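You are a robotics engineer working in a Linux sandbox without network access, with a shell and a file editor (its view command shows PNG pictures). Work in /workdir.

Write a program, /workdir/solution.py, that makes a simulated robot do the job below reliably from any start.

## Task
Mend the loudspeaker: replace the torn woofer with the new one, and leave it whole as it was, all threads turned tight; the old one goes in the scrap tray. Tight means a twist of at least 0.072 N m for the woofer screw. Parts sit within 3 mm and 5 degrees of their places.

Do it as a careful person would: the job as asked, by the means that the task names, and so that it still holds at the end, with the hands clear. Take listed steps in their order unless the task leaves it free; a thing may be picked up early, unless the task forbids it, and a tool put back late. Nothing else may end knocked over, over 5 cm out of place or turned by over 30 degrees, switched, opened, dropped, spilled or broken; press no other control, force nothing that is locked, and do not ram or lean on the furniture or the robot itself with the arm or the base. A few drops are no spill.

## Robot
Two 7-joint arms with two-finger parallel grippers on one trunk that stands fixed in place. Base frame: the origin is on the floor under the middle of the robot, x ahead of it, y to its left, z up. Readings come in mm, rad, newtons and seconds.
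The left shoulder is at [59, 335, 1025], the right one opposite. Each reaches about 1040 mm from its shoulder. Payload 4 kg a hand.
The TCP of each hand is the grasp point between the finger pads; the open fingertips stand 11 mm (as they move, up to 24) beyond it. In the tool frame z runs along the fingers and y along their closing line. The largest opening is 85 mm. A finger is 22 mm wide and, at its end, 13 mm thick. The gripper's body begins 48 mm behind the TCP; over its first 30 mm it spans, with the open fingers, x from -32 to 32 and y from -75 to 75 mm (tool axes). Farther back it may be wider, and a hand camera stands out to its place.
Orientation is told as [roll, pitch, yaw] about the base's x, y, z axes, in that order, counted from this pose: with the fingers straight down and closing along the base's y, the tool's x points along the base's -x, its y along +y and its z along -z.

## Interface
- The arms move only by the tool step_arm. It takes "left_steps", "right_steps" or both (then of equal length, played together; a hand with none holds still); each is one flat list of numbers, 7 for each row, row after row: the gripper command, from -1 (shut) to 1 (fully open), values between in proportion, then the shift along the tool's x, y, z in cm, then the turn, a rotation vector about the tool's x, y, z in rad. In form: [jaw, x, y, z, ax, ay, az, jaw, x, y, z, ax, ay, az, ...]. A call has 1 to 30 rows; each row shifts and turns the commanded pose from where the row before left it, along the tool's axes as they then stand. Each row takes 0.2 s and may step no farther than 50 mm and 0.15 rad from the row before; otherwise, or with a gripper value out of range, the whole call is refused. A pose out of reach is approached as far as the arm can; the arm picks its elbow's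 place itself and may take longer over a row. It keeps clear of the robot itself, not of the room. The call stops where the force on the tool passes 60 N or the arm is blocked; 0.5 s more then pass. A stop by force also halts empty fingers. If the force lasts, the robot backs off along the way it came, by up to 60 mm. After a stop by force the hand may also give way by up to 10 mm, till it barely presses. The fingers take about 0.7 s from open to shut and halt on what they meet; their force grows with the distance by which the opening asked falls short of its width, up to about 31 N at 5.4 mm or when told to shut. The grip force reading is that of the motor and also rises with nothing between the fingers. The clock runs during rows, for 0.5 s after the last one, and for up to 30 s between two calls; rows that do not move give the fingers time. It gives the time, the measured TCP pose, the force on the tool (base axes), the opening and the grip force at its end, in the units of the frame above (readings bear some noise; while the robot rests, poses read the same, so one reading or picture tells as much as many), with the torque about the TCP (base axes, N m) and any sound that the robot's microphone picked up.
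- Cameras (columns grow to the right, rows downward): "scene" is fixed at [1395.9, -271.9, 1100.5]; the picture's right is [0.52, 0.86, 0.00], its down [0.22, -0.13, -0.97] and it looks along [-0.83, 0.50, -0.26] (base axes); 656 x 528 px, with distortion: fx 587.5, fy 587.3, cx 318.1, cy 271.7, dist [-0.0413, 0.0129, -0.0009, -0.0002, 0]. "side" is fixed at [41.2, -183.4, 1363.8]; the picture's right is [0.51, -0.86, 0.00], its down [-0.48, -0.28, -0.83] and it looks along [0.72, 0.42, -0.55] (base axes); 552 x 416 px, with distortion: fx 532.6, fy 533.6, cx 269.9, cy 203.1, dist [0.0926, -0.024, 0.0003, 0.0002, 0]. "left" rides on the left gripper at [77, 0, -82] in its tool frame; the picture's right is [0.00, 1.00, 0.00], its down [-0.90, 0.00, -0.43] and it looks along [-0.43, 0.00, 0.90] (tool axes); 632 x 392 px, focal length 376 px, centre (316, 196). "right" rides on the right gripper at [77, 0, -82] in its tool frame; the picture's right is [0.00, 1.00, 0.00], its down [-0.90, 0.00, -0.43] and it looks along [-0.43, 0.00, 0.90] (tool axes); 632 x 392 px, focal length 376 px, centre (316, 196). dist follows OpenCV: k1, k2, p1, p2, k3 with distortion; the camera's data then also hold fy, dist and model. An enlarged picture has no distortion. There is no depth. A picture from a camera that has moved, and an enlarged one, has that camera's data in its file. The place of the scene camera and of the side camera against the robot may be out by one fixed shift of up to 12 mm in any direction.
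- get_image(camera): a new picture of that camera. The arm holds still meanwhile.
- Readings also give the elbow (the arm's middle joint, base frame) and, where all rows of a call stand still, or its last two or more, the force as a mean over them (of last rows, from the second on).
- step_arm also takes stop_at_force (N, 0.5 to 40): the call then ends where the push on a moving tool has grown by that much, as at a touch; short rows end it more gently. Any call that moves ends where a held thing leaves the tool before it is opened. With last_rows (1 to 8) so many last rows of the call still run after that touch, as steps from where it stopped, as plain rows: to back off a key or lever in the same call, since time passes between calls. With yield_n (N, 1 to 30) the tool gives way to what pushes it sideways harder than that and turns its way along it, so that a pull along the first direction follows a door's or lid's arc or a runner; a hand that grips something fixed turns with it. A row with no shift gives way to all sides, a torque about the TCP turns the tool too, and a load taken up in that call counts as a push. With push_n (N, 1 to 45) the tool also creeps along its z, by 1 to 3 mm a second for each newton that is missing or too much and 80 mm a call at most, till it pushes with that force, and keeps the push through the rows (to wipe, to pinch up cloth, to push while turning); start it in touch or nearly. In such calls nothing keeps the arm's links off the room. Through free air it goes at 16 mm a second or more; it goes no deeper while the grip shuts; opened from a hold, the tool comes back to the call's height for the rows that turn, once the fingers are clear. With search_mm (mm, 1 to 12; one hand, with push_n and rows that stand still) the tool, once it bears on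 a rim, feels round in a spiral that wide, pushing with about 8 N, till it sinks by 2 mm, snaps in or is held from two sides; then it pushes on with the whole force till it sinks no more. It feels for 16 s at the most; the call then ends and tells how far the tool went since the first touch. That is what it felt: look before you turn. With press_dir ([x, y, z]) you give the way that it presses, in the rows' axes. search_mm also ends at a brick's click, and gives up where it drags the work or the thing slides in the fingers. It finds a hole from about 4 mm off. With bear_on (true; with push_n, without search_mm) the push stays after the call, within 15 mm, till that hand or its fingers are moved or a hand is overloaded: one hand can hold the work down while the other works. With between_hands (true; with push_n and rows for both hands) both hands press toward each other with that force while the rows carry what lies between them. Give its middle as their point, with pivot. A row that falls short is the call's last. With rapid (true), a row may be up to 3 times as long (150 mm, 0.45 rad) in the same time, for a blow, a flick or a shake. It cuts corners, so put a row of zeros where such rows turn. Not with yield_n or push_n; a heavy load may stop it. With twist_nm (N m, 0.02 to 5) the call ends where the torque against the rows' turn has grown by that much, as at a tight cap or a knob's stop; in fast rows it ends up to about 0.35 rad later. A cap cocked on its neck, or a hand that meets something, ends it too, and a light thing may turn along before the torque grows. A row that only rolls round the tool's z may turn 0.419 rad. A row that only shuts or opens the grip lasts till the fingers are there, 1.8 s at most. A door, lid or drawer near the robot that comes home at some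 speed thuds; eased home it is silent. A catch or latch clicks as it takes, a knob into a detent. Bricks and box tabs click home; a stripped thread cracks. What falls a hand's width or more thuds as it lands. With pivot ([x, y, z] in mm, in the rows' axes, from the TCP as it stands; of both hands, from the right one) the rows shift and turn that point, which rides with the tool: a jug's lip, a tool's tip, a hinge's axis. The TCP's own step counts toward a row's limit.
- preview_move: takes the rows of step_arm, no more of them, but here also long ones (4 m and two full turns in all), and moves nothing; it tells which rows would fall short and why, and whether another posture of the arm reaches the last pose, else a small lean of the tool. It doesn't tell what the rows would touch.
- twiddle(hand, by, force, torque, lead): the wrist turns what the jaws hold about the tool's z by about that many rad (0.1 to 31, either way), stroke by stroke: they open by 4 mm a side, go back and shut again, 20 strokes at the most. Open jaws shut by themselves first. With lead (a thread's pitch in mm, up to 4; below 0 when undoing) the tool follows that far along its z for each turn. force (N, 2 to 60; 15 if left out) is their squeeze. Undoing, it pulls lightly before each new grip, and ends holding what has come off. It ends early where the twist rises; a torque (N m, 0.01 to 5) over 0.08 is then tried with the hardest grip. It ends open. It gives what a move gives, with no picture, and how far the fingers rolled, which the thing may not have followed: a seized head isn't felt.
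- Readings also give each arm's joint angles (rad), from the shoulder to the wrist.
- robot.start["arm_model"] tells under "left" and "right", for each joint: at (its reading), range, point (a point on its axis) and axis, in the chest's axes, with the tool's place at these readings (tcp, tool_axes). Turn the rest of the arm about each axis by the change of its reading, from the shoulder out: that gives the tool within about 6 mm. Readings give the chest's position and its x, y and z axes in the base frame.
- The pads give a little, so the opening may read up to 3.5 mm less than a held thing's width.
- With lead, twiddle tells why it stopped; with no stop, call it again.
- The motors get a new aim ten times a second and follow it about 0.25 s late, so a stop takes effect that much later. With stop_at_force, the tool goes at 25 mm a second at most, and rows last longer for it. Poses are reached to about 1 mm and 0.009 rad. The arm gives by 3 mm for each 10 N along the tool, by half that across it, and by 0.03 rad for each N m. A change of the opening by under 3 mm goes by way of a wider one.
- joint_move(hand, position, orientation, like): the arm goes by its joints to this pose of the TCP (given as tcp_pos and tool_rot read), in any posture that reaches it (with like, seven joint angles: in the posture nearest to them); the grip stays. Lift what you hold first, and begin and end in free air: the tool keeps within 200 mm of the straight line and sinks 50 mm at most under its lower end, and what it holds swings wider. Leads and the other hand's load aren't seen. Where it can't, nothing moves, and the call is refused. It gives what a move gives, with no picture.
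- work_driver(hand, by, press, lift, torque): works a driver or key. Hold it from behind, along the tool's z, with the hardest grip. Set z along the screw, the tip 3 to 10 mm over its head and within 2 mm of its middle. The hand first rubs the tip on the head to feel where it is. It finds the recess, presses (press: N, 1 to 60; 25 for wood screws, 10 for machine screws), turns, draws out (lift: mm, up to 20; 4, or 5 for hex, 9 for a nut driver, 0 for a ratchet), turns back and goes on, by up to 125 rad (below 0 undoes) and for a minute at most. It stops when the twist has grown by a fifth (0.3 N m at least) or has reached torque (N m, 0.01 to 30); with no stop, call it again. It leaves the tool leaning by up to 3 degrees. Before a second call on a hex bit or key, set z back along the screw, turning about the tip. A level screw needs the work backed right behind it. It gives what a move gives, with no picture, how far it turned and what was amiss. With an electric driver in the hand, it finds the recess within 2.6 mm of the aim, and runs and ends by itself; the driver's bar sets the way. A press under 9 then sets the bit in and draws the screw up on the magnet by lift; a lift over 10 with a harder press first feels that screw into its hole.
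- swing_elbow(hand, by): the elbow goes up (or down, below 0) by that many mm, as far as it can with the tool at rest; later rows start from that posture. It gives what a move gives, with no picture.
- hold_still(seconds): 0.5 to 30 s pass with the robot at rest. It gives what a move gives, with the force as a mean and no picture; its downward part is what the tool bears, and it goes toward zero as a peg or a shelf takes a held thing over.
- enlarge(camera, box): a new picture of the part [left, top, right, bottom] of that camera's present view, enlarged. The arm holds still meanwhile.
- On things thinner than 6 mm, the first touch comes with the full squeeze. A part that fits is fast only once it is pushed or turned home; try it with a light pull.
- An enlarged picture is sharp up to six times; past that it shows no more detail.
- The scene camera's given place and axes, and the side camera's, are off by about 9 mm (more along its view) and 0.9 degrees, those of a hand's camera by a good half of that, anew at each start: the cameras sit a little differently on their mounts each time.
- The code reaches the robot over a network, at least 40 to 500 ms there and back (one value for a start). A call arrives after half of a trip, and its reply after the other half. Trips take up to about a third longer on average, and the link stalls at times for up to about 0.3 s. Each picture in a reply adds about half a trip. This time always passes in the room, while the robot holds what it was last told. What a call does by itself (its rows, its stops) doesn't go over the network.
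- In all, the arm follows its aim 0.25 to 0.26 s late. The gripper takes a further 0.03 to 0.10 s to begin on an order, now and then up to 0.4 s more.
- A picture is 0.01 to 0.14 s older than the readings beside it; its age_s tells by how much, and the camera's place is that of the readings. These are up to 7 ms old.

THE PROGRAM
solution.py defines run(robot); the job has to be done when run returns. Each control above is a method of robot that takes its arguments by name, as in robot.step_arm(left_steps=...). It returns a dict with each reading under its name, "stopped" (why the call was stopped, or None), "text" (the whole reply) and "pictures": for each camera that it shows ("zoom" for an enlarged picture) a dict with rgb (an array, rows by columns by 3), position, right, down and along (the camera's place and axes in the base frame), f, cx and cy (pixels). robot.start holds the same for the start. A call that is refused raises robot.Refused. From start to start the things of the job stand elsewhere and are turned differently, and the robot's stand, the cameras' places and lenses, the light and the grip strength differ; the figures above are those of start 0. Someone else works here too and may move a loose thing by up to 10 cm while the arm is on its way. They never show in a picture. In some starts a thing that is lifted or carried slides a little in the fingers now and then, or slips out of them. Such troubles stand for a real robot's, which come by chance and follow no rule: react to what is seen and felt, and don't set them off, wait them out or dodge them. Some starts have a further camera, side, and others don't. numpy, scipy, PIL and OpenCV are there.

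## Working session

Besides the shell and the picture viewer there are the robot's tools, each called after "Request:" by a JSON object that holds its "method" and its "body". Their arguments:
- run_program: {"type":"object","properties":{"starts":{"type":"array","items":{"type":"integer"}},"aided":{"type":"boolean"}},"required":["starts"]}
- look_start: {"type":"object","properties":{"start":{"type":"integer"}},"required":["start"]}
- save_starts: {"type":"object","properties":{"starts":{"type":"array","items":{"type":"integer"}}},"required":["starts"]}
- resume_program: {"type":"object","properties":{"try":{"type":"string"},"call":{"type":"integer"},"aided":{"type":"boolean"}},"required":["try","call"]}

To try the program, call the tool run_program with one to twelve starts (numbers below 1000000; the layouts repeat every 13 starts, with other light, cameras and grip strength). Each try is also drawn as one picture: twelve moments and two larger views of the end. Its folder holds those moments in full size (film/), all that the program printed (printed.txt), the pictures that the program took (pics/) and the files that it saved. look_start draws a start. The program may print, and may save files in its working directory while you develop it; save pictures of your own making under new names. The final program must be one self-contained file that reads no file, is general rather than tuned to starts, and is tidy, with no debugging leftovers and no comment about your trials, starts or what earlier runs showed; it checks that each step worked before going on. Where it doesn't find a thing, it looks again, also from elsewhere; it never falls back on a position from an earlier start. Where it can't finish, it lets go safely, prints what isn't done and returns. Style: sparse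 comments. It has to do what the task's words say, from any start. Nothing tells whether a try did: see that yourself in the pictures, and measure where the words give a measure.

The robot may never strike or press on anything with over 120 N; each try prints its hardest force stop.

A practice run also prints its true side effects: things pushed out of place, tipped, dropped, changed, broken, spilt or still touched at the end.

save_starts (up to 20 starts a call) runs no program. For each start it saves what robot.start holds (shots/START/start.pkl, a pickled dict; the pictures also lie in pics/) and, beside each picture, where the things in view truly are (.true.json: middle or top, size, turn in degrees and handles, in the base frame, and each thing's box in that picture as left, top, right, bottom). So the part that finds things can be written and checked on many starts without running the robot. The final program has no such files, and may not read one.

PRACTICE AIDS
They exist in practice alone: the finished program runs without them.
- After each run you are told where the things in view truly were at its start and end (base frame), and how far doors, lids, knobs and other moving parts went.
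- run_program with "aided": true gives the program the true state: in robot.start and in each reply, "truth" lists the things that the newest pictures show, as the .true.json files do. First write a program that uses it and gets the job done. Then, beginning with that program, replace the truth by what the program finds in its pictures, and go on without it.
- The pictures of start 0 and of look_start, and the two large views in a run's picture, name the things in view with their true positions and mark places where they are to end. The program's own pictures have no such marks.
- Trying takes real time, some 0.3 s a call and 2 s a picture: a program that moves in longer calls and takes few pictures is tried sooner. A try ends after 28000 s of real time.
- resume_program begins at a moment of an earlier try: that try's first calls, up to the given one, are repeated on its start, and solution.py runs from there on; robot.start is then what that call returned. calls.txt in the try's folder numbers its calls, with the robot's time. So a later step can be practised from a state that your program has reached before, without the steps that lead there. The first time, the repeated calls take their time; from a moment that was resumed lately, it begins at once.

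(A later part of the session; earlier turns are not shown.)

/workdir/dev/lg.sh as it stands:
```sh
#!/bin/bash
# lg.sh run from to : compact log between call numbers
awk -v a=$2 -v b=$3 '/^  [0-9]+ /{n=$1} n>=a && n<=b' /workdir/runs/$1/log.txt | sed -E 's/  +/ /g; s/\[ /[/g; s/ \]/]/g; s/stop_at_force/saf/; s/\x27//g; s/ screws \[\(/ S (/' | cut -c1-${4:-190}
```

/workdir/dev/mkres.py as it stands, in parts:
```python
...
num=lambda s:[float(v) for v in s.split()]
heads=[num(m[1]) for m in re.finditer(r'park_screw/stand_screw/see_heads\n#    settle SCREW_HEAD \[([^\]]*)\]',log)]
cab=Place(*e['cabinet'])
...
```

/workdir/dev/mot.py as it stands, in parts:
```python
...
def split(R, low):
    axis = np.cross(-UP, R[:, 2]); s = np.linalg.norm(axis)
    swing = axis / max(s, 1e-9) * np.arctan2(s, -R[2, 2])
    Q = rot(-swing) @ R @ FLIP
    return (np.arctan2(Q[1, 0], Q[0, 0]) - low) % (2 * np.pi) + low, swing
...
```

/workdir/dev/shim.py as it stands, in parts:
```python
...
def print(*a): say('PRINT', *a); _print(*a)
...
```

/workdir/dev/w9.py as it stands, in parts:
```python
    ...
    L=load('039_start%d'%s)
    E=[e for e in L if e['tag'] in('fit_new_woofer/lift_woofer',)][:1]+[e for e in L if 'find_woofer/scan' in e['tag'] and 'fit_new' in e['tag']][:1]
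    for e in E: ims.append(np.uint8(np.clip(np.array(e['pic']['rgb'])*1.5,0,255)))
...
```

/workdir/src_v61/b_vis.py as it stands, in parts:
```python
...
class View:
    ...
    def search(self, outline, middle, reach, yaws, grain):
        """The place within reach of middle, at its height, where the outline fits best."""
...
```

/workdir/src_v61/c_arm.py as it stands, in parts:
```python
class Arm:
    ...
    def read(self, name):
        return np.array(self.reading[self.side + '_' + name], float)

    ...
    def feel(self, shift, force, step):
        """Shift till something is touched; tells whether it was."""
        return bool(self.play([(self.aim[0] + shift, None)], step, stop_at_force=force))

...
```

```bash
cd /workdir && dev/lg.sh 061_start192 172 235 150 | grep -vE "get_image|enlarge|settle|put miss" | sed -E 's/park_screw\///' | head -80; dev/lg.sh 061_start192 50 95 170 | grep -E "undo|tip" | grep -vE "get_image|seat_bit l|draw_bit" | tail -32
```

```text
 172 330 pick_screw/release_screw l 3 [607.5 -61.1 911.6] F [-0.6 0.2 0.] Tz 0.01 w 24.3 j 0.72 1.50 
 173 334 pick_screw/find_cabinet l 12 [610.2 24.9 1030.8] F [-0.1 0.3 0.2] Tz 0.0 w 24.3 j 1.02 2.37 
# cabinet [640.27 -14.67 870.4] 9.91 sup 0.81
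 175 337 pick_screw l 7 [607.7 -59.5 912.4] F [0.4 -0.4 0.] Tz -0.02 w 24.3 j 1.13 2.27 
# head [0.59 -0.05] true None
 177 339 pick_screw l 2 [607.7 -59.9 908.2] F [0.7 -0.4 -0.3] Tz 0.0 w 24.3 j 1.14 2.27 
 178 340 pick_screw l 4 {saf: 3} [607.8 -60.3 900.8] F [0.4 1. -0.5] Tz 0.0 w 24.3 j 1.15 2.26 
 179 342 pick_screw l 2 [608.8 -60.1 898.8] F [-0.3 -0.3 -0.2] Tz 0.01 w 24.3 j 1.13 2.28 
 180 344 pick_screw l 4 [608.8 -59.9 898.7] F [-0.9 0.7 0.4] Tz -0.03 w 9.1 j 1.14 2.28 
 181 345 pick_screw l 5 {saf: 6} [608.9 -59.9 898.7] F [0. 0.2 0.2] Tz 0.01 w 9.1 j 1.14 2.28 !! [TOUCH]
 182 349 pick_screw l 13 [609. -59.8 898.9] F [-0.3 0.8 0.] Tz 0.03 w 8.9 j 0.76 1.50 
 183 350 pick_screw l 5 {saf: 6} [609. -59.8 898.8] F [0.6 -0.1 0.4] Tz 0.0 w 8.9 j 0.76 1.50 !! [TOUCH]
 184 352 pick_screw/release_screw l 4 [609. -59.8 898.8] F [-0.1 0.5 -0.2] Tz 0.01 w 24.0 j 0.76 1.50 
 185 354 pick_screw/release_screw l 3 [608.2 -60.1 913.7] F [1.3 0.3 -0.7] Tz -0.02 w 24.0 j 0.73 1.51 
 186 357 pick_screw/find_cabinet l 11 [609.9 24.7 1029.7] F [-0.1 0. 0.6] Tz 0.0 w 24.0 j 1.02 2.38 
# cabinet [640.61 -14.69 870.4] 9.89 sup 0.80
 188 360 pick_screw l 7 [608.3 -58.7 913.] F [0.9 0.2 0.7] Tz -0.01 w 24.0 j 1.12 2.29 
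# head [0.11 0.03] true None
 190 362 pick_screw l 2 [607.9 -60.5 909.2] F [0.4 -0.2 0.5] Tz 0.02 w 24.0 j 1.12 2.29 
 191 364 pick_screw l 4 {saf: 3} [608.4 -60.4 900.8] F [0.2 -0.6 0.3] Tz -0.01 w 24.0 j 1.14 2.28 
 192 365 pick_screw l 2 [608.1 -59.5 898.] F [-0.3 -0.1 0.1] Tz -0.01 w 24.0 j 1.15 2.29 
 193 367 pick_screw l 4 [608.2 -59.7 898.5] F [0. 0.1 0.4] Tz -0.05 w 9.4 j 1.15 2.29 
 194 369 pick_screw l 5 {saf: 6} [608.3 -59.7 898.5] F [-0.8 -0.2 0.5] Tz -0.02 w 9.4 j 1.14 2.29 !! [TOUCH]
 195 372 pick_screw l 13 [608.5 -60.5 898.3] F [0.2 0.9 0.] Tz -0.04 w 9.0 j 0.76 1.51 
 196 374 pick_screw l 5 {saf: 6} [608.6 -60.4 898.1] F [-0.9 -0.4 0.4] Tz 0.02 w 9.0 j 0.76 1.51 !! [TOUCH]
 197 376 pick_screw/release_screw l 4 [608.8 -60.5 898.1] F [0.8 -0.8 1.3] Tz 0.03 w 23.9 j 0.76 1.51 
 198 377 pick_screw/release_screw l 3 [608.3 -60.2 912.8] F [-0.6 -0.4 -0.3] Tz -0.01 w 23.9 j 0.74 1.52 
 199 381 pick_screw/find_cabinet l 11 [610.1 24.4 1030.8] F [0.3 0.1 -0.8] Tz -0.02 w 23.9 j 1.02 2.39 
# cabinet [640.3 -14.76 870.4] 9.93 sup 0.78
 201 384 pick_screw l 7 [607.6 -60.2 912.5] F [1.2 0.6 0.2] Tz 0.03 w 23.9 j 1.13 2.29 
# head [0.24 0.03] true None
 203 386 pick_screw l 2 [608.3 -59.6 908.8] F [-0.8 0. -0.1] Tz 0.03 w 23.9 j 1.14 2.29 
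 204 387 pick_screw l 4 {saf: 3} [608.2 -59.6 900.5] F [-0.5 -0.2 -0.7] Tz 0.02 w 23.9 j 1.15 2.28 
 205 389 pick_screw l 2 [608.3 -59.7 898.4] F [1.2 0.4 0.5] Tz 0.02 w 23.9 j 1.15 2.28 
 206 391 pick_screw l 4 [608.6 -60. 898.8] F [2.2 -0.2 2.] Tz -0.02 w 9.2 j 1.14 2.28 
 207 392 pick_screw l 5 {saf: 6} [607.5 -59.7 898.8] F [0.1 0.9 0.2] Tz -0.03 w 9.2 j 1.14 2.28 !! [TOUCH]
 208 396 pick_screw l 13 [607.6 -60. 898.7] F [-0.4 -1.2 -0.1] Tz -0.03 w 8.8 j 0.75 1.52 
 209 397 pick_screw l 5 {saf: 6} [607.6 -59.9 898.5] F [-0.2 -0.3 0.9] Tz -0.09 w 8.8 j 0.75 1.52 !! [TOUCH]
 210 400 pick_screw/release_screw l 4 [607.6 -59.9 898.3] F [0.2 0.4 -0.3] Tz 0.02 w 23.8 j 0.75 1.52 
 211 401 pick_screw/release_screw l 3 [608. -59.8 912.7] F [-0.7 -0.7 -0.6] Tz 0.02 w 23.8 j 0.72 1.53 
 212 404 pick_screw/find_cabinet l 11 [609.7 24.2 1030.7] F [0.9 -0.4 0.] Tz -0.01 w 23.8 j 1.01 2.40 
# cabinet [639.65 -14.6 870.4] 9.61 sup 0.83
 214 407 pick_screw l 7 [606.2 -59.2 912.7] F [-0.5 -0.1 -0.2] Tz 0.02 w 23.8 j 1.13 2.31 
# head [0.2 -0.09] true None
 216 409 pick_screw l 2 [607.9 -59.6 908.9] F [-0.3 -0.3 0.2] Tz 0.0 w 23.8 j 1.13 2.30 
 217 411 pick_screw l 4 {saf: 3} [607.4 -58.8 901.] F [0. 0.3 -0.5] Tz 0.0 w 23.8 j 1.15 2.30 
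 218 412 pick_screw l 2 [607.5 -59. 897.9] F [0.5 0.5 0.5] Tz 0.0 w 23.8 j 1.15 2.29 
 219 414 pick_screw l 4 [607.3 -59.4 898.3] F [2.5 -0.6 1.1] Tz 0.0 w 9.2 j 1.15 2.28 
 220 416 pick_screw l 5 {saf: 6} [607.2 -59.4 897.8] F [2. -0.6 0.3] Tz 0.02 w 9.2 j 1.15 2.29 !! [TOUCH]
 221 419 pick_screw l 13 [607.3 -59.6 898.2] F [1.2 1.7 0.6] Tz 0.0 w 9.2 j 0.76 1.51 
 222 421 pick_screw l 5 {saf: 6} [607.2 -59.9 910.9] F [-0.2 -0.6 -0.2] Tz 0.01 w 9.2 j 0.73 1.52 
 223 423 pick_screw l 3 [607.3 -59.9 927.6] F [-0.3 -0.4 0.] Tz -0.01 w 9.2 j 0.70 1.54 
 224 425 stand_screw/carry_screw l 7 [570.1 60.9 915.] F [0.2 -0.6 0.1] Tz -0.01 w 9.2 j 1.34 1.57 
# lean [0. -0. 0.] true None
 226 429 stand_screw l 2 [570.3 60.6 910.2] F [-0.1 -0.1 0.3] Tz -0.03 w 9.2 j 1.34 1.57 
 227 432 stand_screw l 17 {saf: 1.5} [571. 60.7 904.1] F [0.3 -0.6 0.1] Tz -0.02 w 9.2 j 1.35 1.56 !! [TOUCH]
 228 434 stand_screw/release_screw l 4 [571. 60.7 904.1] F [0.2 -0.1 0.4] Tz 0.0 w 24.0 j 1.35 1.56 
 229 436 stand_screw/release_screw l 3 [571.4 61. 918.3] F [-0.3 -0.4 0.2] Tz 0.01 w 24.0 j 1.33 1.58 
# head [0.68 0.28] true None
 231 442 scrap_old_woofer/scan_for/scan l 23 [727.4 14.7 1002.1] F [0.1 -0.9 -0.1] Tz -0.03 w 24.0 j 1.02 0.08 
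# search TRAY [834.68 -25.41 770.4] 0.0 sup 1.00
 233 445 scrap_old_woofer/find_cabinet l 7 [581.2 51.5 1021.4] F [0.3 -0.9 -0.6] Tz -0.03 w 24.0 j 1.30 0.07 
# cabinet [640.18 -14.59 870.4] 9.85 sup 0.66
 235 448 scrap_old_woofer/bring_to_tray/lift_woofer l 7 [631.6 -9.4 925.9] F [-0.2 -1. -0.6] Tz 0.0 w 34.0 j 1.48 0.08 
# tip [0.3 -0.11 1.95]
 55 109 undo l 20 {push_n: 13} [686.2 -46.4 1073.6] F [-0.9 1.4 10.3] Tz -0.03 w 41.9 j 0.61 2.46 
# tip [1.18 -0.09 6.66]
 56 111 undo l 6 {push_n: 13} [686.4 -46.6 1073.6] F [-1.2 1.2 8.9] Tz 0.0 w 41.9 j 0.60 2.46 
# tip [1.34 -0.32 6.66]
# tip [-0.34 -0.17 2.64]
 63 126 undo l 20 {push_n: 13} [671.7 30.7 1074.2] F [-1.3 0.4 10.4] Tz 0.01 w 41.9 j 0.94 2.36 
# tip [0.91 -0.47 7.35]
 64 128 undo l 6 {push_n: 13} [671.9 30.7 1074.2] F [-0.2 0.6 9.4] Tz -0.03 w 41.9 j 0.93 2.36 
# tip [0.81 0.25 7.35]
# tip [0. 0.15 2.81]
 72 144 undo l 20 {push_n: 13} [609.7 -59.9 1073.4] F [-1.1 0.9 8.5] Tz 0.02 w 41.9 j 0.98 2.34 
# tip [1.2 -0.39 6.61]
 73 147 undo l 6 {push_n: 13} [610. -59.8 1073.5] F [0. 0.7 9.2] Tz 0.0 w 41.9 j 0.98 2.34 
# tip [1.41 -0.68 6.71]
# tip [-185.38 197.25 -124.15]
```

```bash
cd /workdir && cat > dev/z6.py <<'E'
import re,glob,collections,numpy as np
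order=[(-39,39),(39,-39),(39,39),(-39,-39)]
park=[(-39,39),(39,39),(39,-39),(-39,-39)]
rows=[]
for f in sorted(glob.glob('/workdir/runs/0[3-6]*/log.txt')):
    t=open(f).read()
    if '#DROP' in t or '#PLAN' in t or 'PRINT' not in t: continue
    L=t.split('\n'); U=[]; last=None
    for i,l in enumerate(L):
        if l.startswith('#    tip'):
            v=np.array(re.findall(r'-?\d+\.?\d*',l.split('tip')[1]),float)
            if re.search(r'undo/seat_bit l 7',L[i-1]): last=v
            elif re.search(r' undo l 20',L[i-1]): U.append([last,v])
            elif re.search(r' undo l 6',L[i-1]): U[-1].append(v)
    if len(U)!=4: print(f,len(U)); continue
    turns=[0]
    for l in L:
        if re.search(r'park_screw/pick_screw l 1[23] ',l): turns[-1]+=1
        if re.search(r'park_screw/stand_screw/release_screw l 4',l): turns.append(0)
    if len(turns)<5: continue
    for c,u in zip(order,U):
        rows.append((f.split('/')[-2],c,turns[park.index(c)],u[0][2],u[1][2]-u[0][2],u[-1][2]-u[0][2],u[-1][2],len(u)))
print(len(rows),collections.Counter(r[2] for r in rows))
rise=np.array([r[5] for r in rows]); print(np.percentile(rise,[0,1,5,25,50,75,95,100]))
print(collections.Counter(r[7] for r in rows))
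for r in rows:
    if r[2] or r[5]<4.0: print(r[0],r[1],r[2],*['%.2f'%x for x in r[3:7]],r[7])
E
python dev/z6.py
```

```text
/workdir/runs/030_start0/log.txt 0
/workdir/runs/030_start67/log.txt 0
/workdir/runs/030_start68/log.txt 0
/workdir/runs/030_start71/log.txt 0
/workdir/runs/030_start75/log.txt 0
/workdir/runs/030_start76/log.txt 0
/workdir/runs/032_start0/log.txt 0
/workdir/runs/032_start33/log.txt 0
/workdir/runs/037_start123/log.txt 6
/workdir/runs/041_start201/log.txt 0
/workdir/runs/041_start202/log.txt 0
/workdir/runs/041_start206/log.txt 0
/workdir/runs/042_start202/log.txt 0
/workdir/runs/045_start133/log.txt 6
144 Counter({0: 140, 1: 3, 6: 1})
[3.01   3.3473 3.6    3.97   4.41   4.61   4.8985 4.99  ]
Counter({3: 136, 4: 8})
057_start159 (-39, 39) 0 2.38 3.20 3.60 5.98 3
057_start159 (39, -39) 0 2.18 3.61 3.61 5.79 3
057_start159 (39, 39) 0 2.35 3.61 3.81 6.16 3
057_start160 (-39, 39) 0 3.11 2.60 3.01 6.12 4
057_start163 (-39, 39) 0 2.75 3.20 3.41 6.16 3
057_start163 (39, -39) 0 2.58 3.51 3.51 6.09 3
057_start163 (39, 39) 1 2.63 3.91 3.91 6.54 3
057_start166 (-39, 39) 0 2.83 3.60 3.50 6.33 3
057_start167 (-39, 39) 0 2.50 3.90 3.90 6.40 3
057_start167 (-39, -39) 0 2.76 3.91 3.91 6.67 3
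057_start168 (39, -39) 0 2.38 3.72 3.71 6.09 3
057_start168 (39, 39) 0 2.42 3.81 3.81 6.23 3
057_start168 (-39, -39) 0 2.46 3.80 3.81 6.27 3
057_start169 (-39, 39) 0 2.67 3.20 3.60 6.27 3
059_start170 (39, 39) 0 2.55 3.50 3.90 6.45 4
059_start172 (-39, 39) 0 2.16 3.51 3.81 5.97 3
059_start172 (39, 39) 0 2.15 3.90 3.90 6.05 3
059_start173 (-39, 39) 0 2.26 3.20 3.60 5.86 3
059_start173 (39, 39) 0 1.92 3.80 3.90 5.82 3
059_start175 (-39, 39) 1 1.88 4.70 4.70 6.58 3
059_start175 (39, 39) 0 2.81 3.71 3.71 6.52 3
059_start176 (-39, 39) 0 2.63 2.59 3.99 6.62 4
059_start177 (-39, 39) 0 2.67 3.01 3.71 6.38 4
059_start177 (39, 39) 1 1.66 4.81 4.81 6.47 3
059_start179 (-39, 39) 0 2.48 3.80 3.80 6.28 3
059_start179 (-39, -39) 0 2.76 3.60 3.61 6.37 3
061_start173 (-39, 39) 0 2.25 3.70 3.70 5.95 3
061_start173 (39, -39) 0 2.01 3.70 3.80 5.81 3
061_start182 (-39, 39) 0 2.53 2.60 3.30 5.83 4
061_start182 (39, 39) 0 2.32 2.80 3.80 6.12 4
061_start186 (-39, 39) 0 3.15 3.20 3.60 6.75 4
061_start186 (39, 39) 0 3.19 3.51 3.51 6.70 3
061_start187 (39, -39) 0 2.63 4.60 3.91 6.54 3
061_start188 (39, 39) 0 2.38 3.61 3.61 5.99 3
061_start189 (-39, 39) 0 2.71 3.61 3.81 6.52 3
061_start189 (39, 39) 0 2.85 3.51 3.51 6.36 3
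061_start191 (39, -39) 0 1.86 3.71 3.71 5.57 3
061_start192 (-39, 39) 0 2.87 3.70 3.70 6.57 3
061_start192 (-39, -39) 6 2.81 3.80 3.90 6.71 3
```

```bash
cd /workdir && for s in 188 189; do echo == $s; awk '/fit_new_woofer\/seat_woofer/{f=1} /insert_screw/{f=0} f' runs/061_start$s/log.txt | sed -E 's/  +/ /g; s/\[ /[/g; s/ \]/]/g; s/stop_at_force/saf/; s/\x27//g; s/fit_new_woofer\///; s/ j [0-9. ]+//' | grep -vE "put miss|feed l [0-9] \[|get_image" | cut -c1-150 | head -60; done
```

```text
== 188
 200 382 seat_woofer/carry l 14 [634.8 42.2 976.8] F [-0.1 0.2 -4.] Tz 0.01 w 20.0-0.04 
# free WOOFER [640.45 39.6 952.35] sup 0.67
# woofer [-0.36 -0.13 24.85] moved [0.01 0.11 0.55] tilt [0.68 -0.53]
# settle BOX [639.19 39.67 869.81] 0.2 sup 0.60
# search BOX [639.2 39.67 869.81] 0.2 sup 0.60
 202 385 seat_woofer l 3 [633.3 41.3 950.3] F [0. 0.1 -4.7] Tz 0.0 w 20.0-0.04 
 203 386 seat_woofer l 2 [633.6 42.8 951.6] F [0.1 -0.6 -4.3] Tz 0.0 w 20.0-0.03 
 204 390 seat_woofer l 13 {saf: 3} [633.8 42.7 906.7] F [-1. -0.4 -3.7] Tz 0.01 w 20.0-0.04 
 208 395 seat_woofer/feed l 6 {saf: 2} [633.3 43.1 895.9] F [0.2 -1. -4.4] Tz 0.01 w 20.0-0.04 !! [TOUCH]
 211 400 seat_woofer/feed l 6 {saf: 2} [633.2 41.9 897.3] F [0.3 -0.6 -3.4] Tz 0.0 w 20.0-0.04 !! [TOUCH]
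 214 404 seat_woofer/feed l 6 {saf: 2} [633.4 40.8 896.9] F [0.6 -0.2 -3.1] Tz -0.05 w 20.0-0.05 !! [TOUCH]
 219 411 seat_woofer/feed l 6 {saf: 2} [635.3 43.1 897.4] F [0.7 0.1 -2.7] Tz 0.0 w 20.0-0.04 !! [TOUCH]
 224 418 seat_woofer/feed l 6 {saf: 2} [634.6 43.5 897.2] F [-1. -0.1 -2.6] Tz 0.04 w 20.0-0.04 !! [TOUCH]
# feed False [0.63 0.77 5.12]
 226 421 seat_woofer/carry l 6 [632.8 42.6 978.5] F [0.1 -0.3 -4.4] Tz -0.03 w 20.0-0.03 
# free WOOFER [638.24 39.88 954.38] sup 0.66
# woofer [-0.38 -0.1 24.85] moved [-0.02 0.03 -0.] tilt [0.54 -0.24]
# settle BOX [639.1 39.64 869.81] 0.2 sup 0.60
# search BOX [639.1 39.63 869.81] 0.2 sup 0.60
 228 424 seat_woofer l 3 [632.6 42.8 950.5] F [0.4 0.2 -4.1] Tz -0.04 w 20.0-0.04 
 229 428 seat_woofer l 13 {saf: 3} [632.3 41.5 905.8] F [0.6 1. -3.8] Tz 0.04 w 20.0-0.05 
 231 431 seat_woofer/feed l 6 {saf: 2} [634. 41.4 896.8] F [-0.2 0.6 -2.3] Tz -0.02 w 20.0-0.05 !! [TOUCH]
 237 439 seat_woofer/feed l 6 {saf: 2} [633. 43.4 895.8] F [-0.8 -0.8 -4.9] Tz 0.05 w 20.0-0.05 !! [TOUCH]
 242 446 seat_woofer/feed l 6 {saf: 2} [633.3 41. 897.1] F [-0.7 0.3 -3.1] Tz 0.0 w 20.0-0.05 !! [TOUCH]
 248 454 seat_woofer/feed l 6 {saf: 2} [634.2 42.6 896.5] F [0.3 0.2 -3.7] Tz 0.03 w 20.0-0.05 !! [TOUCH]
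 252 461 seat_woofer/feed l 6 {saf: 2} [633.6 42.8 894.5] F [0.1 0.3 -4.2] Tz -0.03 w 20.0-0.06 !! [TOUCH]
# feed True [0.4 0.34 -0.26]
 253 462 seat_woofer l 2 [633.3 42.4 895.] F [1.3 -0.5 -4.2] Tz 0.03 w 20.0-0.05 
 254 464 seat_woofer l 4 [633. 42.5 895.4] F [1.3 0.8 -0.8] Tz 0.0 w 34.4-0.05 
 255 465 seat_woofer l 4 [633.4 41.5 939.8] F [0. -0.1 -0.3] Tz 0.02 w 34.4-0.05 
 256 467 find_cabinet l 6 [587.3 102.6 1020.4] F [-0.1 -0.8 -0.7] Tz 0.0 w 34.4-0.02 
# settle CABINET [639.07 39.78 869.81] 0.2 sup 0.78
# cabinet [639.07 39.78 869.81] 0.18 sup 0.78
# settle CONE [638.74 39.68 870.81] 0.0 sup 1.00
== 189
 200 312 seat_woofer/carry l 16 [617.3 72.4 979.1] F [0.3 0.3 -3.2] Tz -0.01 w 19.7-0.10 
# free WOOFER [622.71 69.83 955.15] sup 0.66
# woofer [-0.46 0.04 24.72] moved [-0.11 -0.32 0.63] tilt [-0.23 -0.09]
# settle BOX [624.61 70.63 870.32] 355.1 sup 0.52
# search BOX [624.61 70.63 870.32] 355.1 sup 0.52
 202 314 seat_woofer l 3 [621. 73.2 952.2] F [-0.3 -0.3 -4.5] Tz 0.02 w 19.7-0.10 
 203 315 seat_woofer l 2 [621. 73.1 952.3] F [-0.5 0.3 -4.2] Tz 0.0 w 19.7-0.10 
 204 318 seat_woofer l 13 {saf: 3} [621.5 74. 906.1] F [0.5 -0.7 -4.1] Tz 0.04 w 19.7-0.11 
 209 323 seat_woofer/feed l 6 {saf: 2} [620.4 72.8 897.3] F [0. -0.8 -3.9] Tz -0.02 w 19.7-0.12 !! [TOUCH]
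 212 327 seat_woofer/feed l 6 {saf: 2} [617.7 73.2 897.9] F [0.3 1.4 -2.9] Tz -0.04 w 19.7-0.11 !! [TOUCH]
 218 333 seat_woofer/feed l 6 {saf: 2} [620.4 72.7 897.6] F [-0.7 -0.6 -3.5] Tz 0.02 w 19.7-0.11 !! [TOUCH]
 224 339 seat_woofer/feed l 6 {saf: 2} [620.3 72.9 897.5] F [0.8 -0.4 -3.1] Tz -0.03 w 19.7-0.12 !! [TOUCH]
 227 343 seat_woofer/feed l 6 {saf: 2} [620.3 73.3 897.5] F [-0.3 -0.2 -1.5] Tz -0.01 w 19.7-0.11 !! [TOUCH]
# feed False [0.35 0.99 4.63]
 229 345 seat_woofer/carry l 6 [621. 73.4 978.4] F [-0.2 -0.2 -4.4] Tz -0.02 w 19.7-0.08 
# free WOOFER [626.25 70.68 953.96] sup 0.65
# woofer [-0.51 0.04 24.8] moved [-0.05 0. 0.08] tilt [-0.2 -0.24]
# settle BOX [624.64 70.72 870.32] 355.1 sup 0.51
# search BOX [624.64 70.71 870.32] 355.1 sup 0.51
 231 347 seat_woofer l 3 [620.3 73.2 951.6] F [-1.3 -0.2 -4.5] Tz -0.02 w 19.7-0.14 
 232 350 seat_woofer l 13 {saf: 3} [620.2 74. 907.] F [0.3 0.2 -3.4] Tz 0.0 w 19.7-0.15 
 234 353 seat_woofer/feed l 6 {saf: 2} [620.1 72.9 895.2] F [0.2 0.1 -2.3] Tz -0.02 w 19.7-0.15 !! [TOUCH]
# feed True [0.08 -0.21 -0.25]
 235 354 seat_woofer l 2 [620.1 72.9 895.7] F [-0.5 0.6 -3.8] Tz -0.04 w 19.7-0.15 
 236 356 seat_woofer l 4 [620.1 72.9 895.7] F [0.3 -0.4 -0.1] Tz 0.0 w 33.8-0.15 
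 237 357 seat_woofer l 4 [620.3 73.3 940.5] F [0.2 0.2 -0.9] Tz -0.02 w 33.8-0.14 
 238 359 find_cabinet l 6 [573.5 132.5 1021.] F [0.1 -0.4 0.9] Tz 0.01 w 33.8-0.07 
# settle CABINET [624.98 70.56 870.32] 355.2 sup 0.81
# cabinet [624.98 70.56 870.32] 355.20 sup 0.81
# settle CONE [625.62 70.35 871.32] 0.0 sup 1.00
```

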